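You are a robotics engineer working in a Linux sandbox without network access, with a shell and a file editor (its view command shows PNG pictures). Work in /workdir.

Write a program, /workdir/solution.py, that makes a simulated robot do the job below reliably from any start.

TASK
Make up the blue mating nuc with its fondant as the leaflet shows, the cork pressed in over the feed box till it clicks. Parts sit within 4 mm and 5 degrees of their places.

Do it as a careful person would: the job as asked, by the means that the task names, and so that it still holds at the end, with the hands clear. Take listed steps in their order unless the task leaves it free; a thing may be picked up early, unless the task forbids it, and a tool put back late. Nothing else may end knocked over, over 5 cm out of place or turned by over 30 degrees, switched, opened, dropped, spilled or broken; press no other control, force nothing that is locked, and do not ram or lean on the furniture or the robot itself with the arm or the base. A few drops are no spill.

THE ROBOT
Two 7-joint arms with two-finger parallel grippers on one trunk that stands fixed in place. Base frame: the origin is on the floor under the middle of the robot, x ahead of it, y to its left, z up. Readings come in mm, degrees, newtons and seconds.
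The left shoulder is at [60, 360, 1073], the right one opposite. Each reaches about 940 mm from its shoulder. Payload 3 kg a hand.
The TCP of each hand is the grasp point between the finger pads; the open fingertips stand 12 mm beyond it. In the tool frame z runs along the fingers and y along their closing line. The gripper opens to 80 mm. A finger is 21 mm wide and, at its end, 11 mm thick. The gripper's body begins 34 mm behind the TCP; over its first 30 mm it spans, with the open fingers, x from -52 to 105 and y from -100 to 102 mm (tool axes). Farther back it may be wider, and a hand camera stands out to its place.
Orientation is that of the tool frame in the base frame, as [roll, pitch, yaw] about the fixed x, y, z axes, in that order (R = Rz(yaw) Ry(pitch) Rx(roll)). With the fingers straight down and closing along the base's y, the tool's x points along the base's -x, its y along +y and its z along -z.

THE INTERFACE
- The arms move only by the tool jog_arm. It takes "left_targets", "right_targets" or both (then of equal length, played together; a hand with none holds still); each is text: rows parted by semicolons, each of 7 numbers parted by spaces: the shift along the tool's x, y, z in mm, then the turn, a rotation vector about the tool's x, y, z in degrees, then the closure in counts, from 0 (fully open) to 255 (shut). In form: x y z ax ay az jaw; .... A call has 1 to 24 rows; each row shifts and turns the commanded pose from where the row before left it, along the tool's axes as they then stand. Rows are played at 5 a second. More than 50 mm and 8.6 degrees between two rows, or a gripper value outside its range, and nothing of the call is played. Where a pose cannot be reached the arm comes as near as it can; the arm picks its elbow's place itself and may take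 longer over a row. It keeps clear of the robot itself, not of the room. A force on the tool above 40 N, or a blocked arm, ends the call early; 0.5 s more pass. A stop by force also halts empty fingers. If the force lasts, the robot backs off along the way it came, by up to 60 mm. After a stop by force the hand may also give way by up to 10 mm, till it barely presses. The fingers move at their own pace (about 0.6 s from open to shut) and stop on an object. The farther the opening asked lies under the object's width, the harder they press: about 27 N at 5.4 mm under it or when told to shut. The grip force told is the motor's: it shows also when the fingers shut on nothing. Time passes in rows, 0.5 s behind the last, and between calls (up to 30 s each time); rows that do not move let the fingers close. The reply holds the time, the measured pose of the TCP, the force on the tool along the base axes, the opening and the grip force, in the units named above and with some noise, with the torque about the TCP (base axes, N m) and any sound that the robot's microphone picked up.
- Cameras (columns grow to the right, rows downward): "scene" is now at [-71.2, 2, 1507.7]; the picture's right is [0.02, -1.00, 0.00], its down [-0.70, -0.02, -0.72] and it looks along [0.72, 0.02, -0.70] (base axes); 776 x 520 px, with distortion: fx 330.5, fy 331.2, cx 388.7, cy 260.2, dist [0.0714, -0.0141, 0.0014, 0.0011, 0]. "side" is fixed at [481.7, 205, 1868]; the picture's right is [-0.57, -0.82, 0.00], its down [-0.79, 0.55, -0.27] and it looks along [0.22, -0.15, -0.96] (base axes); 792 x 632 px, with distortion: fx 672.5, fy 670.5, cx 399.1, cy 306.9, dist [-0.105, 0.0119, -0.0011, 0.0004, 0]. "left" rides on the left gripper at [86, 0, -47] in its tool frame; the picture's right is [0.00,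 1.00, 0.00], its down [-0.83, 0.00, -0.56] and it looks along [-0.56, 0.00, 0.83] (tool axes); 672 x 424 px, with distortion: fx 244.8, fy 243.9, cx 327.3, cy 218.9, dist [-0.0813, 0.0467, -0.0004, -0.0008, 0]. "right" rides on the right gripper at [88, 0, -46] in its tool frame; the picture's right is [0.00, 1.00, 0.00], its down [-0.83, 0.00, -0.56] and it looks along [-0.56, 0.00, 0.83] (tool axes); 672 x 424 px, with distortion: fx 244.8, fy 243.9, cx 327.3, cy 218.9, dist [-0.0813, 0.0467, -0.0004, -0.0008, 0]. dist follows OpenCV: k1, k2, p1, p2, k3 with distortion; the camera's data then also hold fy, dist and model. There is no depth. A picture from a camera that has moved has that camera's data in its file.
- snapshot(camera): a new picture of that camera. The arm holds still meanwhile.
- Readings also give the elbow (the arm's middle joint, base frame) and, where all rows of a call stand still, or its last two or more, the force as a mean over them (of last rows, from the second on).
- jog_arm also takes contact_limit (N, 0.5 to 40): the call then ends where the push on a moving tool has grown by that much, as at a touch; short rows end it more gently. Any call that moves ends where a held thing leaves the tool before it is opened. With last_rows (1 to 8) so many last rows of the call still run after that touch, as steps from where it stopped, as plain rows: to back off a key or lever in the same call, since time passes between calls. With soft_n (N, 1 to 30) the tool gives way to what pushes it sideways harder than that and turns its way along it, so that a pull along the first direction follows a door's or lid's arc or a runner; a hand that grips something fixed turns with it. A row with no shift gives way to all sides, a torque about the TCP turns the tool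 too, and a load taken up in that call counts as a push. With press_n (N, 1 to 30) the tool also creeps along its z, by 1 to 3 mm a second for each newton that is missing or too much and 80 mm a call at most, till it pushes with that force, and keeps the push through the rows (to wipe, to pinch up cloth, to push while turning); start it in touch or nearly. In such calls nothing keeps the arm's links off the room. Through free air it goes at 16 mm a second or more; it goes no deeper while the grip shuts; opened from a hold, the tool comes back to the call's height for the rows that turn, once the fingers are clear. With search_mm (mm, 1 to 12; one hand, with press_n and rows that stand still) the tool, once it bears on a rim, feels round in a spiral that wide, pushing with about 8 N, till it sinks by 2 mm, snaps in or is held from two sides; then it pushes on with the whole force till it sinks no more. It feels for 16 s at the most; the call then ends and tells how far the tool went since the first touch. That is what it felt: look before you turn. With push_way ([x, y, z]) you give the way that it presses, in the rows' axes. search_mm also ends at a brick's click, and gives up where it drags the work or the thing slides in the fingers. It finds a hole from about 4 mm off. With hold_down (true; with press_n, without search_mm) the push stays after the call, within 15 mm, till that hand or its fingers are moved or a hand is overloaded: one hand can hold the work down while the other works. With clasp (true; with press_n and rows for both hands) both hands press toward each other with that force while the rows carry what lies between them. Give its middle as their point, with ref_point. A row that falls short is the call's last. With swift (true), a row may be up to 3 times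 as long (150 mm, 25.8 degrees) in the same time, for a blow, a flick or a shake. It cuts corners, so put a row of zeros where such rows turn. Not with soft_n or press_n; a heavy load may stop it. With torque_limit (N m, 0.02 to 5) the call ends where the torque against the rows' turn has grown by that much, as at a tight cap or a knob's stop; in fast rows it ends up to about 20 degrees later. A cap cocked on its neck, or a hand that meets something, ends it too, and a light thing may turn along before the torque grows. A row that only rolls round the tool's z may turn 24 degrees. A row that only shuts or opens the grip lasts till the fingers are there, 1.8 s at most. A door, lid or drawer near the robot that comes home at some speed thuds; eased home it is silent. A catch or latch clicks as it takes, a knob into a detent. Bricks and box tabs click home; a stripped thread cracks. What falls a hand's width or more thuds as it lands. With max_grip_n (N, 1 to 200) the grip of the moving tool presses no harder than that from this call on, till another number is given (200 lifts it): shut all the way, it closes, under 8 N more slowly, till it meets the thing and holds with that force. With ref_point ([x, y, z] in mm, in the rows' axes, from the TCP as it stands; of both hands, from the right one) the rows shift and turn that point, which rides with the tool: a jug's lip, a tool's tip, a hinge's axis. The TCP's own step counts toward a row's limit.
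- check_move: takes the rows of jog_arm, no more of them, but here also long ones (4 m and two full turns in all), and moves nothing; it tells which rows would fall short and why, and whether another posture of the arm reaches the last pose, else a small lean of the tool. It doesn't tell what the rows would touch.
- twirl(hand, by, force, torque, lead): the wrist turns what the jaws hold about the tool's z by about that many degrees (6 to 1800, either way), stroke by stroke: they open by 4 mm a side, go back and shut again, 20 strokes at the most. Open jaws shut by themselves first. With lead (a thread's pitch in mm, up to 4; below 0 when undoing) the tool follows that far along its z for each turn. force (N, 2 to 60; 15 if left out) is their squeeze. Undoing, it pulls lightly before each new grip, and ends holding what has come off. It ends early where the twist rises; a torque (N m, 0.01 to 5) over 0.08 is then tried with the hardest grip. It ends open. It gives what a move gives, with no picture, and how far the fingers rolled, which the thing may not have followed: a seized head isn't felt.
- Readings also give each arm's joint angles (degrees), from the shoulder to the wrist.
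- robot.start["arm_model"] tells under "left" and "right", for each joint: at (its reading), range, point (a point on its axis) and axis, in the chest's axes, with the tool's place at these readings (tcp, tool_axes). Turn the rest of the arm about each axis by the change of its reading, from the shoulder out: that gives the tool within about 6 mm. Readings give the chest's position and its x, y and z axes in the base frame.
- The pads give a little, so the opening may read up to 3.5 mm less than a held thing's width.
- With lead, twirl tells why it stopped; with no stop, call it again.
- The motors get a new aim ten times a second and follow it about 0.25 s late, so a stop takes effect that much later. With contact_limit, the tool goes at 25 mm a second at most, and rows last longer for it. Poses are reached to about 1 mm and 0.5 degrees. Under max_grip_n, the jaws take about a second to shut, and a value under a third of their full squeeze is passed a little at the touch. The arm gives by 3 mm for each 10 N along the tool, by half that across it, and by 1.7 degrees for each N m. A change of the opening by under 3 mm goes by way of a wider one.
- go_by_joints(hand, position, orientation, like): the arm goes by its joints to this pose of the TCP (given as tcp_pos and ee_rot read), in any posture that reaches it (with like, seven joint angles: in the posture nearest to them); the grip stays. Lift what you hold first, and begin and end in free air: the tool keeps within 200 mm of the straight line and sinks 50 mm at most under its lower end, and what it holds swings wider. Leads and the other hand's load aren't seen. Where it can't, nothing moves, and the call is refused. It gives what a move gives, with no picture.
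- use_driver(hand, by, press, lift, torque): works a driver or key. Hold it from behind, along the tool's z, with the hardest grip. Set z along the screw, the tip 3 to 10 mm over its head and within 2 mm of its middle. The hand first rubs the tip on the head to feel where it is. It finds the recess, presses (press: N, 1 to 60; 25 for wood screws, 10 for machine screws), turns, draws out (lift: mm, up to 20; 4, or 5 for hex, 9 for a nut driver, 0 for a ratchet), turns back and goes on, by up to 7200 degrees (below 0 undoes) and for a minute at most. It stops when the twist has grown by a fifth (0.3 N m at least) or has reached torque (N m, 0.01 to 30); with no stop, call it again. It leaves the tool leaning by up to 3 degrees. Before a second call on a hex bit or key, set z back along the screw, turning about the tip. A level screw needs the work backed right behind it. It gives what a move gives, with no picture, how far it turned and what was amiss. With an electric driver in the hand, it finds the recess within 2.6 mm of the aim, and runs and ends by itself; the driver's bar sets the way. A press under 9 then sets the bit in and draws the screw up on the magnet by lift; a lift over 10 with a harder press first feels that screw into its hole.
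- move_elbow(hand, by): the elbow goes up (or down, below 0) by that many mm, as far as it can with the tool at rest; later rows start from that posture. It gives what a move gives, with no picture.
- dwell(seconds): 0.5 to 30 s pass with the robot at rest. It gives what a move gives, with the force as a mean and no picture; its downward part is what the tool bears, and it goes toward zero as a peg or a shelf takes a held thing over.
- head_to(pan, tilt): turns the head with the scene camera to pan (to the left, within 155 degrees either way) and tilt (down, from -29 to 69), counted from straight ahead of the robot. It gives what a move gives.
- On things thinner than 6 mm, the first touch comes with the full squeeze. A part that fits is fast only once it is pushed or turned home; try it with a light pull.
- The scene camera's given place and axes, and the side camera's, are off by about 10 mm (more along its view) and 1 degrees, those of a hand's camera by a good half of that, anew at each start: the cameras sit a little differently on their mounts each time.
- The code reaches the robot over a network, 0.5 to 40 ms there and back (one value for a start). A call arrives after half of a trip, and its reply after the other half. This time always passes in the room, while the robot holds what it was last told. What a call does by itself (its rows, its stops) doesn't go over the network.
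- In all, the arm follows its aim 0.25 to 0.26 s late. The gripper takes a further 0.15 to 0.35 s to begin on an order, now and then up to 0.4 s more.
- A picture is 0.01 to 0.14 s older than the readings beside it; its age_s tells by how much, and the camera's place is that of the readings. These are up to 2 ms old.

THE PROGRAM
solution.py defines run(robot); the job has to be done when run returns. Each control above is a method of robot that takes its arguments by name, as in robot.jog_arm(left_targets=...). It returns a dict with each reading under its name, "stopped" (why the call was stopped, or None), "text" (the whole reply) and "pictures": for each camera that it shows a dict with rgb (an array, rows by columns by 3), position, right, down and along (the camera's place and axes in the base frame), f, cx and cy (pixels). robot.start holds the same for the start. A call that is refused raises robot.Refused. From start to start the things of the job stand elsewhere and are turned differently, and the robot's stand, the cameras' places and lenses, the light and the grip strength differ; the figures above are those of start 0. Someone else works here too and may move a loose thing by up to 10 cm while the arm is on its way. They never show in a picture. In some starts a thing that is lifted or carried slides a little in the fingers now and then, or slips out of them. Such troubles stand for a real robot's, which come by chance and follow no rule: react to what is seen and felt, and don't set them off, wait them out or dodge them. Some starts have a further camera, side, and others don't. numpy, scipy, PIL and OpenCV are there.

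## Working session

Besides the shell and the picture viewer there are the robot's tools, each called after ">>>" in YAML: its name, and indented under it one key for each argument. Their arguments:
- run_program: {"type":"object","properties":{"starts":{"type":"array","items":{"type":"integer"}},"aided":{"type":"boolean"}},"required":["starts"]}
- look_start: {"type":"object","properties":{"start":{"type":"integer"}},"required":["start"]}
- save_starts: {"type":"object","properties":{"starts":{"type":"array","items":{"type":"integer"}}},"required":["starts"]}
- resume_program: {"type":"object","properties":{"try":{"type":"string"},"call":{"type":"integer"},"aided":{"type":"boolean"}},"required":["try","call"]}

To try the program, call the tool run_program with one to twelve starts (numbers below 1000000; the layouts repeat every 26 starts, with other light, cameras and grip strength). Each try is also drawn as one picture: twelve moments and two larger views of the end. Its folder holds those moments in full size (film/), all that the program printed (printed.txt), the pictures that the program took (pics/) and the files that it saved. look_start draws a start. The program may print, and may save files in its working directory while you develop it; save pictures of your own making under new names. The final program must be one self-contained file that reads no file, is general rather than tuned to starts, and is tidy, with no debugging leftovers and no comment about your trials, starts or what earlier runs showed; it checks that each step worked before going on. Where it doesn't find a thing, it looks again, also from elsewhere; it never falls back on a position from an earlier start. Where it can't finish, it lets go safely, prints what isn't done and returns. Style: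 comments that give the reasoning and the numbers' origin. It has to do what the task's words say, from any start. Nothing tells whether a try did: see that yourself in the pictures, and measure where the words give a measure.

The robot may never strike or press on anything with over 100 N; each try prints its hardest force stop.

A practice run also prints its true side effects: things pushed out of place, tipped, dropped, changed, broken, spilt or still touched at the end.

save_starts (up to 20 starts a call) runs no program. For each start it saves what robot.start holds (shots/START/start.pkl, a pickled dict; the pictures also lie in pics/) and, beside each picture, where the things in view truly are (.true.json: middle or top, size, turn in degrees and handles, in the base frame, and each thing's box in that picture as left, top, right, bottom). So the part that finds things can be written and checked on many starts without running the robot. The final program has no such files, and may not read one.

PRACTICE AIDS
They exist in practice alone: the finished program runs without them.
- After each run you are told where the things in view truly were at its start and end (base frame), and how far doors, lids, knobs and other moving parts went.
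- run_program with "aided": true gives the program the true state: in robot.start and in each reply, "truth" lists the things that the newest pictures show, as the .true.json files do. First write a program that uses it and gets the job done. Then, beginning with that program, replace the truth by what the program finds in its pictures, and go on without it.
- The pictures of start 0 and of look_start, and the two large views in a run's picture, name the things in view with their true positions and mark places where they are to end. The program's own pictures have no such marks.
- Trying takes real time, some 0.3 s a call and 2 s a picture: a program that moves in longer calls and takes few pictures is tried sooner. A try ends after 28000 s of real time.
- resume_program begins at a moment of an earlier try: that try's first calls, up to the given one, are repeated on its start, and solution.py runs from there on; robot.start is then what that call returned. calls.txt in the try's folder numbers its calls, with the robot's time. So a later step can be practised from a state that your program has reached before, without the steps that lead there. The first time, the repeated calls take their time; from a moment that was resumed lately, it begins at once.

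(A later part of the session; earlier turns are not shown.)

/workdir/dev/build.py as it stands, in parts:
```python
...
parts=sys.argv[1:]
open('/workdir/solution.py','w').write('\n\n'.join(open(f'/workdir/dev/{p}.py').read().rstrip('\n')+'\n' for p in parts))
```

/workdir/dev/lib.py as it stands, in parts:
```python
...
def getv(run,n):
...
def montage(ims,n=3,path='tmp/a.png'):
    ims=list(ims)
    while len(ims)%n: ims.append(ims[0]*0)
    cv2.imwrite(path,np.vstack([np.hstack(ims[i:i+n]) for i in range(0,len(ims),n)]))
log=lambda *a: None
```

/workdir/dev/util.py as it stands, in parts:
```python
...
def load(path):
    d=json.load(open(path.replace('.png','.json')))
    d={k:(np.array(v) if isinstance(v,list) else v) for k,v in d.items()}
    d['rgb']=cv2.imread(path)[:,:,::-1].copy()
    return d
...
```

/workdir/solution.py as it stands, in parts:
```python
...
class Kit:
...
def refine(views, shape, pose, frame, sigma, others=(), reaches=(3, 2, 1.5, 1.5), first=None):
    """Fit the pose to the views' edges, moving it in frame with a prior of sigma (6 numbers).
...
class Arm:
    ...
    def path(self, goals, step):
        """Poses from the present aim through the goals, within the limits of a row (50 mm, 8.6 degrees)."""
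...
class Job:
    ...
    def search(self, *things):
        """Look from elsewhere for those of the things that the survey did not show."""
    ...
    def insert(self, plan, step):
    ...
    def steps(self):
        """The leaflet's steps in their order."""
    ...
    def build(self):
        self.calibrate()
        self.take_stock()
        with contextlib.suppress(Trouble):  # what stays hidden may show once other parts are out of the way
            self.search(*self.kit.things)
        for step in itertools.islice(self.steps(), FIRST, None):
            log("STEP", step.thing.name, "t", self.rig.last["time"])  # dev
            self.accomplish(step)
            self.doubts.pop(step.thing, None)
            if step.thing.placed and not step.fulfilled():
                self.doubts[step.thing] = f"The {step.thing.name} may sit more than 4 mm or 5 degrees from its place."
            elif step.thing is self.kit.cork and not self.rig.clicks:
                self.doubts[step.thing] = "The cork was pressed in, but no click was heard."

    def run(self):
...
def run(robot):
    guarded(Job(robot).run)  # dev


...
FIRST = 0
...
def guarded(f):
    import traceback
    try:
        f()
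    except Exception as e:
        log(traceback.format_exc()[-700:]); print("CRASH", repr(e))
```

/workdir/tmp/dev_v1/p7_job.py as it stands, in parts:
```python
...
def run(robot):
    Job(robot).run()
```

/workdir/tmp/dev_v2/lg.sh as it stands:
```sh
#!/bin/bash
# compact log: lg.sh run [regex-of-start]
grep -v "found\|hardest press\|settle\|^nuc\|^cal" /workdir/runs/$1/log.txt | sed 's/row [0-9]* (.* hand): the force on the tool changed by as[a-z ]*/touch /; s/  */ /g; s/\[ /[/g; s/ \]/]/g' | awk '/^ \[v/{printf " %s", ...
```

```bash
cd /workdir; cat dev/p4_robot.py dev/p5_find.py dev/p6_plan.py
```

```text
# ---------------------------------------------------------------------------
# The arms
# ---------------------------------------------------------------------------
# The hand camera in the tool frame, from the robot's data sheet.
CAMERA = shift(87, 0, -47) @ turn(y=-34.25) @ turn(z=90)


class Trouble(Exception):
    """A step did not go as planned."""


def tool(point, yaw, lean=0.0):
    """Tool pose with the fingers down, then tipped toward the camera's side. At yaw 0 the camera is nearest the robot."""
    return shift(*point) @ turn(z=yaw) @ DOWN @ turn(y=lean)


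def camera_at(eye, yaw, lean):
    """Tool pose that puts the camera at eye. It looks straight down at a lean of 34 degrees."""
    pose = tool([0, 0, 0], yaw, lean)
    return shift(*(eye - apply(pose, CAMERA[:3, 3]))) @ pose


def hand_boxes(width):
    """Fingers, body and camera of a hand in its tool frame (data sheet; the fingers thicken upward)."""
    half = width / 2
    finger = [box(10.5, (half, half + thick), heights)
              for thick, heights in ((12, (4, TIP)), (16, (-6, 4)), (21, (-20, -6)), (27, (-34, -20)))]
    body = [box(25, 102, (-46, -34)), box((-43, 38), 72, (-46, -38)), box(33, 102, (-46, -38)),
            box((-53, 49), 72, (-100, -45)), box(41, 102, (-100, -45)),
            box((72, 105), 18, (-70, -44)), box((0, 95), 15, (-110, -60)), box(55, 55, (-210, -100))]
    return np.array(finger + [np.sort(b * [1, -1, 1], 0) for b in finger] + body)


HAND = corners(hand_boxes(80))


class Rig:
    """The robot with its latest readings."""

    def __init__(self, robot):
        self.robot, self.last = robot, robot.start
        self.left, self.right = Arm(self, "left", 1), Arm(self, "right", -1)
        self.left.other, self.right.other = self.right, self.left
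        self.arms = self.left, self.right
        self.clicks = 0

    def nearest(self, pose):
        return min(self.arms, key=lambda arm: norm((arm.pose - pose)[:3, 3]))

    def jog(self, **arguments):
        """Play rows; False if they were stopped."""
        self.last = self.robot.jog_arm(**arguments)
        self.clicks += any(sound in str(self.last.get("heard")) for sound in ("click", "snap"))
        heard(self.last, arguments)  # dev
        return not self.last["stopped"]


class Arm:
    def __init__(self, rig, side, sign):
        self.rig, self.side, self.sign = rig, side, sign
        self.shoulder = np.array([60.0, 360.0 * sign, 1073.0])
        self.camera = Camera()
        self.aim = self.pose  # rows count from the commanded pose, so it is tracked here
        self.opening = 80.0  # as commanded; 0 squeezes

    def reading(self, name):
        return self.rig.last[f"{self.side}_{name}"]

    @property
    def pose(self):
        pose = shift(*self.reading("tcp_pos"))
        pose[:3, :3] = Rotation.from_euler("xyz", self.reading("ee_rot"), degrees=True).as_matrix()
        return pose

    @property
    def width(self):
        return self.reading("gripper_width")

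    @property
    def holding(self):
        """Shut on nothing the fingers read 0, on the thinnest part 1.4."""
        return self.opening == 0 and self.width > 0.7

    def wrist(self, poses):
        """The yaw at which the wrist is in the middle of its 328 degrees, and how far the poses are turned from it."""
        away = poses[..., :3, 3] - self.shoulder
        centre = np.degrees(np.arctan2(away[..., 1], away[..., 0])) - 45 * self.sign
        yaw = np.degrees(np.arctan2(-poses[..., 1, 0] - poses[..., 0, 1], poses[..., 1, 1] - poses[..., 0, 0]))
        return centre, wrap(yaw - centre)

    def wrist_point(self, poses):
        """The last joint's axis is met 207 behind the TCP, and the wrist lies 88 beside that point (arm_model)."""
        ahead = poses[..., :3, 2]
        flange = poses[..., :3, 3] - 207 * ahead
        inward = self.shoulder - flange
        inward = inward - (inward * ahead).sum(-1, keepdims=True) * ahead
        return flange + 88 * inward / np.linalg.norm(inward, axis=-1, keepdims=True)

    def forearm(self, pose):
        """The wrist's housing and the forearm's end as (pose, boxes); the forearm rises toward the elbow."""
        wrist = self.wrist_point(pose)
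        way = self.shoulder + 100 * UP - wrist
        return shift(*wrist), np.array([box(60, 60, 66) + way * along / norm(way) for along in (0, 110)])

    def strain(self, poses):
        """0 for a pose within easy reach, a few points near the arm's limits, infinite beyond them.

        The straight arm spans 719 from shoulder to wrist.
        """
        stretch = np.linalg.norm(self.wrist_point(poses) - self.shoulder, axis=-1)
        roll = np.abs(self.wrist(poses)[1])
        beyond = (stretch > 712) | (roll > 155) | (poses[..., 2, 2] > -0.45)
        return np.where(beyond, np.inf, np.maximum(0, stretch - 680) / 6 + np.maximum(0, roll - 120) / 12)

    def drawn_in(self, pose, reach):
        """The pose, moved level toward the shoulder till it is within reach of it."""
        away = (pose[:3, 3] - self.shoulder) * [1, 1, 0]
        return shift(*-away * max(0.0, 1 - reach / norm(away))) @ pose

    def eased(self, pose):
        """The pose, drawn in till the arm reaches it with ease."""
        return min((self.drawn_in(pose, reach) for reach in range(900, 500, -15)), key=lambda near: max(2, self.strain(near)))

    def tidy_elbow(self):
        """Raise an elbow that hangs sideways while the upper arm leans back: reaching out so would turn the shoulder over."""
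        for _ in range(2):
            lean, twist = self.reading("joint angles")[1:3]
            if lean < 0 and abs(twist) > 30:
                self.rig.last = self.rig.robot.move_elbow(hand=self.side, by=400)
                self.aim = self.pose
                log("  elbow", np.round(self.reading("joint angles")))  # dev

    def coordinates(self, pose):
        """Position, tilt from straight down, and yaw counted the way round that the wrist can turn."""
        yaw = sum(self.wrist(pose))
        # The tilt turns along with the yaw, which keeps a held thing upright all the way.
        return np.r_[pose[:3, 3], six_of(turn(z=-yaw) @ pose @ DOWN)[3:5], yaw]

    def path(self, goals, step):
        """Poses from the present aim through the goals, within the limits of a row (50 mm, 8.6 degrees)."""
        poses = [self.aim]
        for goal in goals:
            a, b = self.coordinates(poses[-1]), self.coordinates(goal)
            count = int(np.ceil(max(norm((b - a)[:3]) / step, norm((b - a)[3:]) / 8) - 1e-6))
            poses += [shift(*v[:3]) @ turn(z=v[5]) @ turn(*v[3:5]) @ DOWN for v in np.linspace(a, b, count + 1)[1:]]
        return poses

    def go(self, *goals, step=45.0, rest=1, **options):
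        """Move through the goals and stand still for rest rows. False if the move was stopped."""
        poses = self.path(goals, step)
        poses += poses[-1:] * rest
        jaw = round(255 * (1 - self.opening / 80))
        rows = [" ".join(f"{v:.3f}" for v in six_of(inverse(a) @ b)) + f" {jaw}" for a, b in zip(poses, poses[1:])]
        through = all(self.rig.jog(**{f"{self.side}_targets": ";".join(rows[first:first + 24])}, **options)
                      for first in range(0, len(rows), 24))
        if not through:  # dev
            log("  STOP", self.side, self.rig.last["stopped"].split(";")[0][11:70], self.pose[:3, 3], "goal", poses[-1][:3, 3], self.reading("ft_force"))  # dev
        # A stop, a push by force or a row out of reach leaves the commanded pose about where the tool is.
        as_told = through and "press_n" not in options and "out of reach" not in self.rig.last["text"]
        self.aim = poses[-1] if as_told else self.pose
        return through

    def shift_to(self, goal, point=(0, 0, 0), **options):
        """Move by what the readings say is left till a point of the tool is where goal puts it.

        The arm wanders up to 3 mm from its aim, but slowly, so over a short way this is exact to its 1 mm steps.
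        """
        aim = shift(*(apply(self.aim, point) + apply(goal, point) - apply(self.pose, point)))
        aim[:3, :3] = goal[:3, :3]
        return self.go(aim @ shift(*-np.array(point, float)), **options)

    def settle(self, goal, point=(0, 0, 0), slack=(0.7, 0.7, 0.7), axes=np.eye(3)):
        """Correct till that point is within slack along the axes, or as near as a few tries get."""
        for _ in range(6):
            miss = (apply(goal, point) - apply(self.pose, point)) @ axes
            if np.all(np.abs(miss) <= slack):
                break
            self.shift_to(goal, point, rest=2)
        if _ > 2:  # dev
            log("  settle", _, miss, six_of(self.pose @ inverse(goal))[3:])  # dev
        if norm(miss) > 4:
            raise Trouble("the arm does not get there")

    def set_opening(self, opening):
        self.opening = opening
        self.go(rest=2)

    def snapshot(self):
        picture = self.rig.robot.snapshot(camera=self.side)["pictures"][self.side]
        # Of its own hand the camera sees only the fingers and the front of the body.
        screens = [(self.pose, hand_boxes(self.width)[:9]), (self.other.pose, hand_boxes(self.other.width))]
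        view = View(picture, self.camera, screens)
        # The TCP's reading places the camera more truly than the picture's own data do.
        view.told[:3, 3] = self.pose[:3, 3] + view.told[:3, :3] @ CAMERA[:3, :3].T @ CAMERA[:3, 3]
        return view
# ---------------------------------------------------------------------------
# Finding the things
# ---------------------------------------------------------------------------
BENCH = (760.0, 0.0), (260.0, 720.0)  # middle and half size of the part of the bench that the arms reach
SEEN = 0.5  # the credit from which a thing counts as seen; true fits get 0.65 to 1


def berth_at(thing, pose, holder_pose):
    """The berth in which the thing stands if it and its holder have these poses, or None."""
    if holder_pose is not None:
        for berth in holder_pose @ np.array(thing.berths):
            if np.all(np.abs(apply(inverse(berth), pose[:3, 3])) < [20, 25, 5]) and abs(berth[:3, 0] @ pose[:3, 0]) > 0.95:
                return berth
    return None


def berth_of(thing, pose):
    return berth_at(thing, pose, thing.holder.pose) if thing.holder else None


def best_fit(kit, thing, views, poses, coarse=None):
    """The best of these rough poses once fitted, and its credit. coarse is a view to fit them to first."""
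    riders = [rider for rider in kit.known if rider.rides_on(thing)]
    strangers = kit.around(thing, thing.holder, *riders, *(held for held in kit.things if held.holder is thing))

    def clashes(pose, slack):
        return any(gap(pose, thing.shape.boxes, *other) < -slack for other in strangers)

    best = None, 0.0
    for pose in poses:
        # Two things cannot be in one place, give or take the error of a rough and of a fitted pose.
        if not clashes(pose, 8):
            others = kit.around(thing, *riders)
            others += [(pose @ inverse(thing.pose) @ rider.pose, rider.shape.boxes) for rider in riders]
            if (berth := berth_of(thing, pose)) is not None:
                pose = fit_in_berth(views, thing, berth, others)
            else:
                pose = fit_resting(views, thing, fit_resting([coarse], thing, pose, others) if coarse else pose, others)
            # The dark holders are hard to see, but each part that stands in one of their berths speaks for them.
            tenants = sum(berth_at(held, held.pose, pose) is not None for held in kit.known if held.holder is thing)
            worth = credit(views, thing, pose, others) + 0.15 * tenants
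            if worth > best[1] and not clashes(pose, 3):
                best = pose, worth
    return best


def hints(kit, thing):
    """Where a thing may be, going by its holder or by what it holds."""
    if thing.holder and thing.holder.pose is not None:
        return [thing.holder.pose @ berth for berth in thing.berths]
    for held in kit.known:
        if held.holder is thing and not held.placed:
            # Before its holder is known, a plate may be placed 10 mm off across its slot, and a frame along its bar.
            doubt = np.eye(3)[0 if held.shape.thin else 1]
            return [upright(held.pose) @ shift(*off * doubt) @ inverse(berth) for off in (0, 8, -8) for berth in held.berths]
    return []


def find(kit, thing, views, last):
    """Look for a thing in the views: where it was last, where others suggest, then all over the bench."""
    best = None, 0.0
    for poses in ([] if last is None else [upright(last)], hints(kit, thing)):
        best = max(best, best_fit(kit, thing, views, poses), key=lambda fit: fit[1])
        if best[1] > SEEN + 0.1:
            return best
    alike = [other for other in kit.known if other.colour == thing.colour and other is not thing]
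    rest = shift(z=TABLE + (thing.berths[0][2, 3] if thing.berths else 0))
    for view in views:
        poses = proposals(view, view.without(view.tint(thing.colour), alike), thing, rest, *BENCH, 7)
        best = max(best, best_fit(kit, thing, views, poses, view), key=lambda fit: fit[1])
        if best[1] > 0.85:
            break
    return best


def in_place(kit, thing, views, trust=0.0):
    """Fit a thing afresh where it is believed to be; False if the views do not show it there.

    A shift of less than trust mm is put down to the views, and the thing keeps its pose.
    """
    others = kit.around(thing)
    pose = fit_resting(views, thing, thing.pose, others)
    worth = credit(views, thing, pose, others)
    log("  see", thing.name, six_of(inverse(thing.pose) @ pose)[[0, 1, 5]], round(worth, 2))  # dev
    if worth < SEEN - 0.1:
        return False
    if norm((pose - thing.pose)[:3, 3]) >= trust:
        kit.relocate(thing, pose)
    return True


def shifted(kit, thing, view):
    """Whether the thing fits better somewhere along its own sides, where most of its edges would still line up."""
    others = kit.around(thing, thing.holder)
    for axis in (0, 1):
        pose = sweep([view], thing.shape, thing.pose, thing.pose, {axis: span(110, 2)}, 1.5, others)
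        if norm((pose - thing.pose)[:3, 3]) > 6:
            worths = [credit([view], thing, p, others) for p in (thing.pose, fit_resting([view], thing, pose, others))]
            log("  shifted?", thing.name, six_of(inverse(thing.pose) @ pose)[:2], np.round(100 * np.array(worths)))  # dev
            if worths[1] > worths[0]:
                return True
    return False


def gone(kit, thing, view):
    """Whether the view shows a good part of the thing's place, and bare bench there rather than its colour."""
    core = apply(thing.pose, thing.shape.core)
    core = core[view.sees(core, kit.around(thing))]
    own, bare = (view.values(view.tint(colour), core).sum() for colour in (thing.colour, GREY))
    return len(core) > len(thing.shape.core) / 2 and own < 0.4 * len(core) < bare


def pose_near_seat(kit, thing, seat, play, views):
    """Where a part has come to rest that was let go over its seat, and the credit of that pose.

    If it went down, it lies level within play mm of the seat; caught on a rim it stands clearly higher.
    """
    others, fits = kit.around(thing), []
    if thing.shape.thin:
        views = [view for view in views if abs(apply(inverse(seat), view.pose[:3, 3])[0]) > 50]  # edge-on, a plate tells nothing
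    for rise in (0, 5) if thing.shape is CORK else (0, 11, 18, 26):
        level, reach = raised(seat, rise), 9 if rise else play
        swing = np.degrees(2 * play / norm(thing.shape.size[:2])) if thing.presses and not rise else 0
        ranges = {0: span(reach, 1.5), 1: span(reach, 1.5), 5: np.unique(np.linspace(-swing, swing, 9))}
        first = sweep(views, thing.shape, level, level, ranges, 1.2, others)
        sigma = [2, 2, 2.5, 3, 3, 2] if rise else [min(2, play / 2)] * 2 + [0.3, 0.3, 0.3, 2]
        pose = refine(views, thing.shape, first, first @ shift(z=thing.shape.size[2]), sigma, others)
        if not rise and thing.shape.thin:
            fits.append((pose, support(views, thing.shape, pose, others)))  # down in its slot it shows hardly any colour
        elif not rise or (pose - seat)[2, 3] > min(7, rise - 1):
            fits.append((pose, credit(views, thing, pose, others)))
    log("  fits", np.array([100 * fit[1] for fit in fits]).astype(int))  # dev
    # The other fits have more freedom, so they must do clearly better.
    return max(fits, key=lambda fit: fit[1] + 0.2 * (fit is fits[0]))


def pose_in_hand(kit, thing, tool_pose, grip, views):
    """How a part hangs in the fingers. Between flat pads it can only slide and swivel."""
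    shape, others = thing.shape, kit.around(thing)
    guess, pads = tool_pose @ inverse(grip.hold), tool_pose @ shift(z=TIP - 8)
    slid = sweep(views, shape, guess, guess, {2: span(10.5, 1.5) - 7.5}, 1.2, others)
    if shape is CORK:
        # Its round edges tell too little for more than the slide downward.
        pose = refine(views, shape, guess, guess, [0.2, 0.2, 6, 0, 0, 0], others, first=slid)
        log(" held", six_of(inverse(guess) @ pose), round(credit(views, thing, pose, others), 2))  # dev
        return pose
    # The pads lie flat on a plate while they hold 12 mm of it; on less, or on a narrow bar, they can rock.
    depth = shape.size[2] - apply(inverse(slid) @ tool_pose, [0, 0, TIP])[2]
    tilt = 0 if shape.thin and depth > 12 else 2
    wide = sweep(views, shape, guess, pads, {0: span(9, 3), 2: span(12, 3) + 6, 4: span(12, 2)}, 2.5, others)
    fits = []
    for first in (slid, wide):
        first = sweep(views, shape, first, pads, {0: span(2, 1), 2: span(2, 1), 3: span(tilt, 1), 4: span(2, 1)}, 1.2, others)
        pose = refine(views, shape, guess, pads, [6, 0.7, 6, tilt, 6, 0.3 + tilt / 3], others, first=first)
        fits.append((pose, credit(views, thing, pose, others)))
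    # Sliding down is the likelier, so the freer fit must do clearly better.
    pose, worth = max(fits, key=lambda fit: fit[1] + 0.05 * (fit is fits[0]))
    log(" held", six_of(inverse(pads) @ pose @ inverse(guess) @ pads), round(worth, 2))  # dev
    return pose
# ---------------------------------------------------------------------------
# Choosing a hand and a grip
# ---------------------------------------------------------------------------
BENCH_TOP = (np.eye(4), np.array([box((500, 1200), 1000, (0, TABLE))]))
RELEASE = 7.0  # how far the fingers open to let go


def room(pose, boxes, obstacles):
    """Clearance between a set of boxes and the obstacles."""
    near = [obstacle for obstacle in obstacles if obstacle is BENCH_TOP or norm(obstacle[0][:2, 3] - pose[:2, 3]) < 380]
    return min([gap(pose, boxes, *obstacle) for obstacle in near], default=np.inf)


def headroom(pose, boxes, obstacles, margin=1.5):
    """How far the boxes have to be raised to keep that margin from the obstacles."""
    rise = 0.0
    while (short := margin - room(raised(pose, rise), boxes, obstacles)) > 0.05:
        rise += max(short, 0.7)
    return max(rise, TABLE + margin - apply(pose, corners(boxes))[:, 2].min())


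class Plan:
    """Which arm takes a thing by which grip, how far its fingers open for it, and which way round it is put down.

    hold is the thing's pose in the tool frame; origin is the pose from which it was taken.
    """

    def __init__(self, thing, arm, grip, twin, opening, price):
        self.thing, self.arm, self.grip, self.twin, self.opening, self.price = thing, arm, grip, twin, opening, price
        self.hold, self.origin = inverse(grip.hold), None


class Planner:
    """Plans moves of one thing from one pose. shunned are the grips that have already failed."""

    def __init__(self, arms, kit, thing, start, shunned=()):
        self.arms, self.thing, self.start, self.others = arms, thing, start, kit.around(thing)
        self.grips = [grip for grip in thing.grips if grip not in shunned]
        self.holds = np.array([grip.hold for grip in self.grips])
        takes = start @ np.array([grip.take for grip in self.grips])
        self.cruise = kit.cruise
        self.prices = np.array([grip.price for grip in self.grips]) + [self.strain(arm, takes, start) for arm in arms]
        self.rooms = {}

    def strain(self, arm, tools, pose):
        """The strain both down there and with the thing lifted to cruising height."""
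        lift = self.cruise - apply(pose, corners([self.thing.shape.bounds]))[:, 2].min()
        return np.maximum(arm.strain(tools), arm.strain(raised(tools, lift)))

    def access(self, grip):
        """The clearance of the open hand as it takes the thing, and the opening that gives the most."""
        if grip not in self.rooms:
            take, options = self.start @ grip.take, [(0, 0)]
            for margin in (8, 6, 4):
                opening = min(80, grip.width + 2 * margin)
                hand = hand_boxes(opening)
                if min(gap(take, hand, *BENCH_TOP), gap(take, hand, self.start, self.thing.shape.boxes)) > 0.9:
                    options.append((min(room(take, hand, self.others), margin + 1), opening))
                    if options[-1][0] > margin - 1 or options[-1][0] < -4:
                        break
            self.rooms[grip] = max(options)
        return self.rooms[grip]

    def to(self, seat):
        """The cheapest plan that takes the thing to that seat, or None.

        The price adds up strain on the arm, tight clearance, and the fall left when the fingers cannot follow it down.
        """
        puts = seat @ self.thing.twins[:, None] @ self.holds
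        prices = self.prices[:, None] + [self.strain(arm, puts, seat) for arm in self.arms]
        best = None
        for a, t, g in zip(*np.unravel_index(np.argsort(prices, axis=None), prices.shape)):
            if prices[a, t, g] >= (best.price if best else np.inf):
                break
            arm, grip = self.arms[a], self.grips[g]
            clear, opening = self.access(grip)
            price = prices[a, t, g] + (9 - clear) / 2
            if clear > 2.5 and not (best and price >= best.price):
                fall = headroom(puts[t, g], hand_boxes(grip.width + RELEASE), self.others)
                ends = self.start @ grip.take, raised(puts[t, g], fall)
                if not (best and price + fall / 4 >= best.price) and all(forearm_free(arm, end, self.others) for end in ends):
                    best = Plan(self.thing, arm, grip, self.thing.twins[t], opening, price + fall / 4)
        return best


def forearm_free(arm, pose, obstacles):
    return room(*arm.forearm(pose), [*obstacles, BENCH_TOP]) > 3


def plan_slide(arms, kit, thing, goal):
    """The arm and the press with which to slide a thing to goal, or None."""
    others = kit.around(thing)
    options = [(press.price + max(arm.strain(raised(pose @ press.take, rise)) for pose in (thing.pose, goal) for rise in (0, 130))
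                + norm((arm.pose - goal)[:3, 3]) / 200, arm, press) for arm in arms for press in thing.presses]
    for price, arm, press in sorted(options, key=lambda option: option[0]):
        if price < np.inf and all(room(pose @ press.take, hand_boxes(press.width), others) > 1.5
                                  and forearm_free(arm, pose @ press.take, others) for pose in (thing.pose, goal)):
            return arm, press
    return None


def free_places(kit, thing, views, rest):
    """Poses on bare bench with 25 mm of room round them, the nearest to the thing first."""
    others, outline = kit.around(thing), [thing.shape.bounds]
    spots = [np.array(spot) for spot in itertools.product(range(600, 860, 50), range(-600, 601, 50))]
    for spot in sorted(spots, key=lambda spot: norm(spot - thing.pose[:2, 3])):
        for yaw in range(0, 360, 45):
            pose = shift(*spot, TABLE) @ turn(z=yaw) @ rest
            low, high = (extreme(apply(pose, corners(outline)), 0) for extreme in (np.min, np.max))
            floor = np.array(list(itertools.product(*(cells(low[k] - 25, high[k] + 25, 12) for k in (0, 1)), [TABLE])))
            # What the kit's own things hide from the cameras is known to be bare; the rest must look it.
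            bare = np.concatenate([view.values(view.tint(GREY), floor)[view.sees(floor, kit.around())] for view in views])
            if room(pose, np.array(outline), others) > 25 and len(bare) > len(floor) / 4 and bare.mean() > 0.93:
                yield pose
```

```bash
cd /workdir; mkdir -p bak; cp -r dev bak/dev_025; cp solution.py bak/solution_025_dev.py
cat > dev/p0_head.py <<'EOF'
"""Makes up the blue mating nuc as the leaflet shows.

The order is: gate and vent screen, queen excluder, feed box, two fondant blocks, four comb frames,
inner cover, cork (pressed till it clicks), roof.

Every part is modelled by boxes and found by fitting their edges and colour to the pictures of the
two hand cameras, whose mounting errors are first measured on the nuc. For each part the program plans a
hand and a grip, checks from close up that the part is still there, takes it, measures how it
hangs in the fingers while the other hand watches, lowers it by feel, and looks where it came to rest.
After any trouble the hands are emptied, the bench is looked over afresh and the step is tried again.
"""
EOF
cat > dev/final.py <<'EOF'
import re,sys
parts='p1_geom p2_parts p3_vision p4_robot p5_find p6_plan p7_job'.split()
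import os
if os.path.exists('/workdir/dev/p5b_fallen.py'): parts.insert(5,'p5b_fallen')
text=open('/workdir/dev/p0_head.py').read().rstrip('\n')+'\n'+'\n\n'.join(open(f'/workdir/dev/{p}.py').read().rstrip('\n')+'\n' for p in parts)
text=text.replace('    guarded(Job(robot).run)  # dev','    Job(robot).run()')
text=text.replace('itertools.islice(self.steps(), FIRST, None)','self.steps()')
text='\n'.join(l for l in text.split('\n') if not l.endswith('# dev'))
text=text.replace('''    pose, worth = max(fits, key=lambda fit: fit[1] + 0.05 * (fit is fits[0]))
    return pose
''','''    return max(fits, key=lambda fit: fit[1] + 0.05 * (fit is fits[0]))[0]
''').replace('''        pose = refine(views, shape, guess, guess, [0.2, 0.2, 6, 0, 0, 0], others, first=slid)
        return pose
''','''        return refine(views, shape, guess, guess, [0.2, 0.2, 6, 0, 0, 0], others, first=slid)
''')
assert not re.search(r'\b(log|show|heard|guarded)\(|FIRST',text.replace('np.log(','')), re.findall(r'.*(?:\blog|\bshow|\bheard|guarded)\(.*',text)
open(sys.argv[1] if len(sys.argv)>1 else '/workdir/solution.py','w').write(text)
print(len(text.split('\n')),'lines; longest',max(map(len,text.split('\n'))))
EOF
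python3 dev/final.py tmp/final_candidate.py; python3 -m pyflakes tmp/final_candidate.py 2>&1 | head; cd tmp; python3 -c "import final_candidate as s; s.Kit(); print('ok')"; cd ..; cp tmp/final_candidate.py bak/final_025.py; cat dev/lib.py; cat dev/lg.sh; df -h /workdir | tail -1; du -sh runs; nproc
```

```text
1688 lines; longest 132
python3.13: No module named pyflakes
ok
# usage: v.py run_dir n [n...]  -> tmp/a.png with overlays
exec(open('dev/t_load.py').read())
for f in ['p1_geom','p2_parts','p3_vision','p4_robot','p5_find','p6_plan']: exec(open(f'dev/{f}.py').read())
def getv(run,n):
    D,P,k,*B=pickle.load(open((glob.glob(f'runs/{run}*/v{int(n):03d}_*.pkl')+glob.glob(f'runs/{run}*/v{int(n):02d}_*.pkl'))[0],'rb'));V=[]
    for d in D:
        v=View.__new__(View);v.__dict__.update(d);v.rgb=v.rgb.astype(np.float32);c=Camera();c.__dict__.update(d['camera']);v.camera=c;V.append(v)
    kit=Kit()
    if int(run[:3])<=20: kit.things[10],kit.things[11]=kit.things[11],kit.things[10]
    for t,p in zip(kit.things,P): t.pose=p
    if B:
        for t,b in zip(kit.things,B[0]): t.base=None if b is None else kit.things[b]
    th=kit.things[k]
    if int(run[:3])<=20: kit.things[10],kit.things[11]=kit.things[11],kit.things[10]
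    return V,kit,th
def overlay(v,kit,th,s=1):
    im=cv2.resize(np.clip(v.rgb*95/v.camera.grey,0,255).astype(np.uint8)[:,:,::-1],None,fx=s,fy=s,interpolation=cv2.INTER_CUBIC).copy()
    for t,col in ((kit.nuc,(0,255,255)),(th,(0,255,0))):
        if t.pose is None: continue
        idx=v.outline(t.shape,t.pose,kit.around(t))
        for u in v.project(apply(t.pose,t.shape.points[idx])): cv2.circle(im,tuple(np.round(((u+.5)*s-.5)*16).astype(int)),int(8*s**.5),col,-1,cv2.LINE_AA,4)
    return im
def crop(v,kit,th,s=5,w=60,dots=True):
    c=v.project(apply(th.pose,th.shape.middle)).astype(int)
    im=overlay(v,kit,th,s) if dots else cv2.resize(np.clip(v.rgb*95/v.camera.grey,0,255).astype(np.uint8)[:,:,::-1],None,fx=s,fy=s,interpolation=cv2.INTER_CUBIC)
    im=cv2.copyMakeBorder(im,w*s,w*s,w*s,w*s,0)
    return im[c[1]*s:(c[1]+2*w)*s,c[0]*s:(c[0]+2*w)*s]
def montage(ims,n=3,path='tmp/a.png'):
    ims=list(ims)
    while len(ims)%n: ims.append(ims[0]*0)
    cv2.imwrite(path,np.vstack([np.hstack(ims[i:i+n]) for i in range(0,len(ims),n)]))
log=lambda *a: None
#!/bin/bash
# compact log: lg.sh run [regex-of-start]
grep -v "found\|^  at\|hardest press\|settle\|^nuc\|^cal" /workdir/runs/$1/log.txt | sed 's/row [0-9]* (.* hand): the force on the tool changed by as[a-z ]*/touch /; s/  */ /g; s/\[ /[/g; s/ \]/]/g' | awk '/^ \[v/{printf " %s",$1; next}{printf "\n%s",$0}' | cut -c1-170
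/dev/vda        252G  5.4G   76G   7% /
3.9G	runs
2
```

```bash
cd /workdir; ls runs/025_start150 runs/025_start158 | head -120 | tr '\n' ' '; echo; dev/lg.sh 025_start150 | tail -32; echo; dev/lg.sh 025_start158 | tail -30
```

```text
runs/025_start150: calls.txt film.png log.txt printed.txt solution.py v001_stock.pkl v002_take.pkl v003_take.pkl v004_hold.pkl v005_done.pkl v006_take.pkl v007_take.pkl v008_hold.pkl v009_done.pkl v010_take.pkl v011_take.pkl v012_hold.pkl v013_done.pkl v014_take.pkl v015_take.pkl v016_hold.pkl v017_done.pkl v018_take.pkl v019_take.pkl v020_hold.pkl v021_done.pkl v022_take.pkl v023_take.pkl v024_hold.pkl v025_done.pkl v026_done.pkl v027_done.pkl v028_take.pkl v029_take.pkl v030_hold.pkl v034_take.pkl v035_take.pkl v036_hold.pkl v038_take.pkl v039_take.pkl v040_hold.pkl v042_take.pkl v043_take.pkl v044_hold.pkl v046_take.pkl v047_take.pkl v048_hold.pkl v050_take.pkl v051_take.pkl v054_take.pkl v055_take.pkl v060_take.pkl v061_take.pkl  runs/025_start158: calls.txt film.png log.txt printed.txt solution.py v001_stock.pkl v002_take.pkl v003_take.pkl v004_hold.pkl v005_done.pkl v006_take.pkl v007_take.pkl v008_hold.pkl v009_done.pkl v010_take.pkl v011_take.pkl v012_hold.pkl v013_done.pkl v014_take.pkl v015_take.pkl v016_hold.pkl v017_done.pkl v018_take.pkl v019_take.pkl v020_hold.pkl v021_done.pkl v022_take.pkl v023_take.pkl v024_hold.pkl v025_done.pkl v026_done.pkl v027_take.pkl v028_take.pkl v029_hold.pkl v032_take.pkl v033_take.pkl v034_hold.pkl v036_take.pkl v037_take.pkl v038_hold.pkl v040_take.pkl v041_take.pkl v042_stock.pkl v043_take.pkl v044_take.pkl v045_hold.pkl v046_done.pkl v047_take.pkl v048_take.pkl v049_stock.pkl v050_take.pkl v051_take.pkl v052_stock.pkl v053_take.pkl v054_take.pkl v055_stock.pkl v056_take.pkl v057_stock.pkl v058_take.pkl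 v059_take.pkl v060_stock.pkl v061_take.pkl v062_stock.pkl v063_stock.pkl 
 plan right [717.2 -421. 759. 0. 0. 85.] open 49 price 0.0 [v54]
 see cork [0.3 -1.5 0.] 0.97 [v55]
 see cork [-0. 0.3 0.] 0.78
 grip 32.3 40.1 [0.0, 0.4, 0.1]
 held [-0.1 -0. 0.2 0. 0. 0.] 0.64
 see inner cover [-0.5 0.4 -0.] 0.94 [v56]
 HEARD 540.3 ['heard: snap'] snap
 STOP right touch [659.1 -61.9 877.8] goal [659.2 -62.3 877.] [-0.5, 0.0, -0.2]
 down 0.0 [-0.3 -0.1 -1.1] [-0.5, 0.0, -0.2] 32.3
 fits [93]
 placed [-0.4 -0.8 -0.4 0. -0. -0.] 0.94 [v57]
 STOP right touch [658.4 -61.9 891.1] goal [658.8 -61.6 888.] [-0.3, -0.5, 0.7]
 pressed -0.9 [-5.9, -2.7, 16.6] 1
 fits [93]
 placed [-0.6 0. -0.8 0.1 0. -0.] 0.94 [v58]
STEP inner cover t 556.8
 fits [98 33 25 20]
 placed [-0.6 1.2 0.3 0.1 0.1 0.1] 0.98 [v59]
STEP roof t 556.8
 plan left [849.4 328.3 790. 0. 0. -87.7] open 36 price 4.9 [v60]
 see roof [0.1 0.1 -0.1] 1.0 [v61]
 see roof [-0.5 -0.1 -0.1] 0.65
 grip 19.7 40.3 [-0.4, -0.1, 0.5]
 STOP left row 14 (left hand): the held thing left the tool [672.6 26.4 964.8] goal [657.6 7.4 951.] [0.2, -1.6, 0.1]
TROUBLE roof the part slipped out t 576.7 [v62]
TROUBLE roof no hand gets at the roof t 585.1 [v63]
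TROUBLE roof no hand gets at the roof t 592.4 [v64]
TROUBLE roof no hand gets at the roof t 599.9 [v65]
TROUBLE roof no hand gets at the roof t 607.0 [v66]
TROUBLE roof no hand gets at the roof t 614.1 [v67]
TROUBLE roof no hand gets at the roof t 623.4 [v68]
TROUBLE roof no hand gets at the roof t 633.4

TROUBLE comb frame the comb frame is not where it was t 517.3 [v49]
 plan left [614.1 126.6 856. 0. 0. 17.8] open 32 price 6.5 [v50]
 see comb frame [0.5 -1.2 -0.6] 0.41
 shifted? comb frame [0. 18.] [41. 38.] [v51]
 see comb frame [-0.6 -4.4 0.1] 0.32
TROUBLE comb frame the comb frame is not where it was t 542.5 [v52]
 plan left [629.6 131.4 856. 0. 0. -162.9] open 36 price 4.0 [v53]
 see comb frame [-0.7 0.5 0.] 0.47
 shifted? comb frame [0. -20.] [47. 43.] [v54]
 see comb frame [3.4 -1. -0.3] 0.3
TROUBLE comb frame the comb frame is not where it was t 563.1 [v55]
 plan left [629.5 131.7 856. 0. 0. 16.9] open 36 price 4.0 [v56]
 see comb frame [0.9 5.1 -0.9] 0.4
TROUBLE comb frame the comb frame is not where it was t 581.0 [v57]
 plan left [629.7 131.6 856. 0. 0. 16.9] open 36 price 4.0 [v58]
 see comb frame [-0.2 5.1 0.4] 0.5
 shifted? comb frame [0. 20.] [50. 39.] [v59]
 see comb frame [-1.5 2.8 -0.1] 0.37
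TROUBLE comb frame the comb frame is not where it was t 605.2 [v60]
 plan left [629.2 131.4 856. 0. 0. 17.2] open 36 price 4.0 [v61]
 see comb frame [0.9 5.3 -1.2] 0.38
TROUBLE comb frame the comb frame is not where it was t 630.2 [v62]
 elbow [-6. -7. 34. 141. -19. 24. -136.]
 elbow [-6. -7. 34. 141. -19. 24. -136.]
TROUBLE comb frame no hand gets at the comb frame t 645.6 [v63]
 elbow [-4. -7. 31. 141. -20. 23. -135.]
 elbow [-4. -7. 31. 141. -20. 23. -135.]
 plan left [629.3 131.4 856. 0. 0. -162.9] open 36 price 4.0 [v64]
 see comb frame [0.2 -0.3 -1.4] 0.38
TROUBLE comb frame the comb frame is not where it was t 660.9
```

```bash
cd /workdir; for f in runs/0{13,14,18,19,20,21,22,23,24,25}_*/log.txt; do [ -f $f ] || continue; if grep -q "left the tool\|slipped" $f; then echo "== $f: $(tail -n1 ${f%log.txt}printed.txt | cut -c1-120)"; awk '/^STEP/{s=$0} /left the tool|slipped/{print "   " s " | " substr($0,1,170)}' $f; fi; done; ls -d runs/0{18,19,20,21,22,23,24,25}_* | cut -c6-8 | uniq -c; cat dev/t_load.py; cat dev/x_exp.py; ls shots | wc -l; ls shots/0 shots/0/* | head -20
```

```text
== runs/013_start76/log.txt: 
   STEP roof t 247.4 |   STOP left row 7 (left hand): the held thing left the tool [819.5 291.2 978.6] goal [624.6 141.3 954. ] [-1.3, -2.3, 1.9]
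   STEP roof t 247.4 | TROUBLE roof the part slipped out
== runs/020_start118/log.txt: CRASH Trouble('the comb frame would not go on its seat')
   STEP comb frame t 522.6 |   STOP left row 13 (left hand): the held thing left the tool [631.5   2.5 894.3] goal [632.6   4.6 873.2] [0.4, -0.8, -1.6]
   STEP comb frame t 522.6 | TROUBLE comb frame the part slipped out t 551.7
== runs/020_start123/log.txt: CRASH Trouble('the fondant block would not go on its seat')
   STEP fondant block t 287.8 |   STOP right row 10 (right hand): the held thing left the tool [663.8 -28.1 969.9] goal [664.4 -28.5 969.8] [0.6, 0.3, 0.0]
   STEP fondant block t 287.8 | TROUBLE fondant block the part slipped out t 335.1
== runs/021_start136/log.txt: Not in place: roof.
   STEP roof t 647.8 |   STOP left row 8 (left hand): the held thing left the tool [805.6 103.4 973.9] goal [631.6 -71.  957. ] [-1.7, -0.7, -0.9]
   STEP roof t 647.8 | TROUBLE roof the part slipped out t 741.8
== runs/024_start139/log.txt: The nuc is made up.
   STEP fondant block t 325.2 |   STOP right row 6 (right hand): the held thing left the tool [637.2  10.3 947.6] goal [636.8  11.3 950.5] [-0.4, 1.0, -0.1]
   STEP comb frame t 479.2 |   STOP left row 14 (left hand): the held thing left the tool [661.7 167.1 892. ] goal [661.4 162.8 873.7] [-0.2, 0.1, 0.4]
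== runs/025_start150/log.txt: Not in place: roof.
   STEP roof t 556.8 |   STOP left row 14 (left hand): the held thing left the tool [672.6  26.4 964.8] goal [657.6   7.4 951. ] [0.2, -1.6, 0.1]
   STEP roof t 556.8 | TROUBLE roof the part slipped out t 576.7
== runs/025_start158/log.txt: Not in place: roof, inner cover, comb frame, cork.
   STEP comb frame t 431.0 |   STOP left row 15 (left hand): the held thing left the tool [646.9  71.  987.6] goal [646.9 -24.  972. ] [-1.4, -0.5, 0.1]
   STEP comb frame t 431.0 | TROUBLE comb frame the part slipped out t 449.7
      6 018
      1 019
     12 020
     12 021
      1 022
      1 023
     12 024
     12 025
import sys,time;sys.path.insert(0,'dev')
from util import *
def loadviews(path):
    L=pickle.load(open(path,'rb'));V=[]
    for d in L:
        v=View.__new__(View);v.__dict__.update(d);v.rgb=v.rgb.astype(np.float32);v.maps={};V.append(v)
    return V
def truepose(t):
    T=shift(t['centre'][0],t['centre'][1],t['foot_top_z'][0])@turn(z=t['yaw'])
    if t['name']=='mating nuc': T=T@shift(12)
    if t['size'][0]==3: T=T@shift(0,0,t['size'][2]/2)@turn(y=-2)@shift(0,0,-t['size'][2]/2)
    return T
def run(robot):
    job = Job(robot); rig = job.rig; arm = rig.left; roof = job.kit.roof
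    roof.pose = shift(889, 169, 740) @ turn(z=81)
    def see():
        v = arm.snapshot(); hsv = cv2.cvtColor(np.clip(v.rgb, 0, 255).astype(np.uint8), cv2.COLOR_RGB2HSV)
        m = (hsv[:280, 100:570, 1] > 85) & (hsv[:280, 100:570, 0] > 10) & (hsv[:280, 100:570, 0] < 25) & (hsv[:280, 100:570, 2] > 120)
        y, x = np.nonzero(m); return np.array([x.mean(), y.mean(), len(y) / 100])
    arm.opening = 50
    for lean in (15, 25):
      for force, step in ((7, 5), (7, 12), (15, 1.7), (15, 5), (15, 12), (25, 5)):
        touch = tool([843 + (lean - 15) * -0.3, 176.8, 787.6 + (lean - 15) * 0.1], -188.2, lean)
        arm.go(raised(touch, 100) if force == 7 and step == 5 else raised(touch, 30), raised(touch, 30), rest=2)
        arm.shift_to(raised(touch, 10))
        arm.go(raised(arm.aim, -18), step=1.5, contact_limit=2)
        push = {"press_n": force, "push_way": list(-arm.aim[2, :3])}
        arm.go(rest=4, **push); a = see()
        arm.go(shift(-30, 0, 0) @ arm.aim, step=step, rest=1, **push); b = see(); f = arm.reading("ft_force")
        arm.go(shift(30, 0, 0) @ arm.aim, step=step, rest=1, **push); c = see()
        log(lean, force, step, a, b - a, c - b, f, arm.reading("ft_force"))
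        arm.go(raised(arm.aim, 30), step=5)
_run = run
def run(robot): guarded(lambda: _run(robot))
26
shots/0/start.pkl

shots/0:
pics
start.pkl

shots/0/pics:
000_left.json
000_left.png
000_left.true.json
000_right.json
000_right.png
000_right.true.json
000_scene.json
000_scene.png
000_scene.true.json
000_side.json
000_side.png
000_side.true.json
```

```bash
cd /workdir; export OMP_NUM_THREADS=1; cat > tmp/q.py <<'EOF'
exec(open('dev/lib.py').read())
ims=[]
for run,n in (('025_start158',49),('025_start150',62)):
    V,kit,th=getv(run,n)
    for v in V: ims.append(np.clip(v.rgb*95/v.camera.grey,0,255).astype(np.uint8)[:,:,::-1])
for run,n in (('025_start158',50),('025_start158',38)):
    V,kit,th=getv(run,n)
    ims.append(np.clip(V[-1].rgb*95/V[-1].camera.grey,0,255).astype(np.uint8)[:,:,::-1])
montage(ims,2)
EOF
python3 tmp/q.py; python3 -c "
import json
for t in json.load(open('shots/0/pics/000_scene.true.json')): print(t)" 2>&1 | cut -c1-260 | head -24
```

```text
time_s
thingsTraceback (most recent call last):
  File "/workdir/tmp/q.py", line 4, in <module>
    V,kit,th=getv(run,n)
             ~~~~^^^^^^^
  File "<string>", line 5, in getv
IndexError: list index out of range
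```

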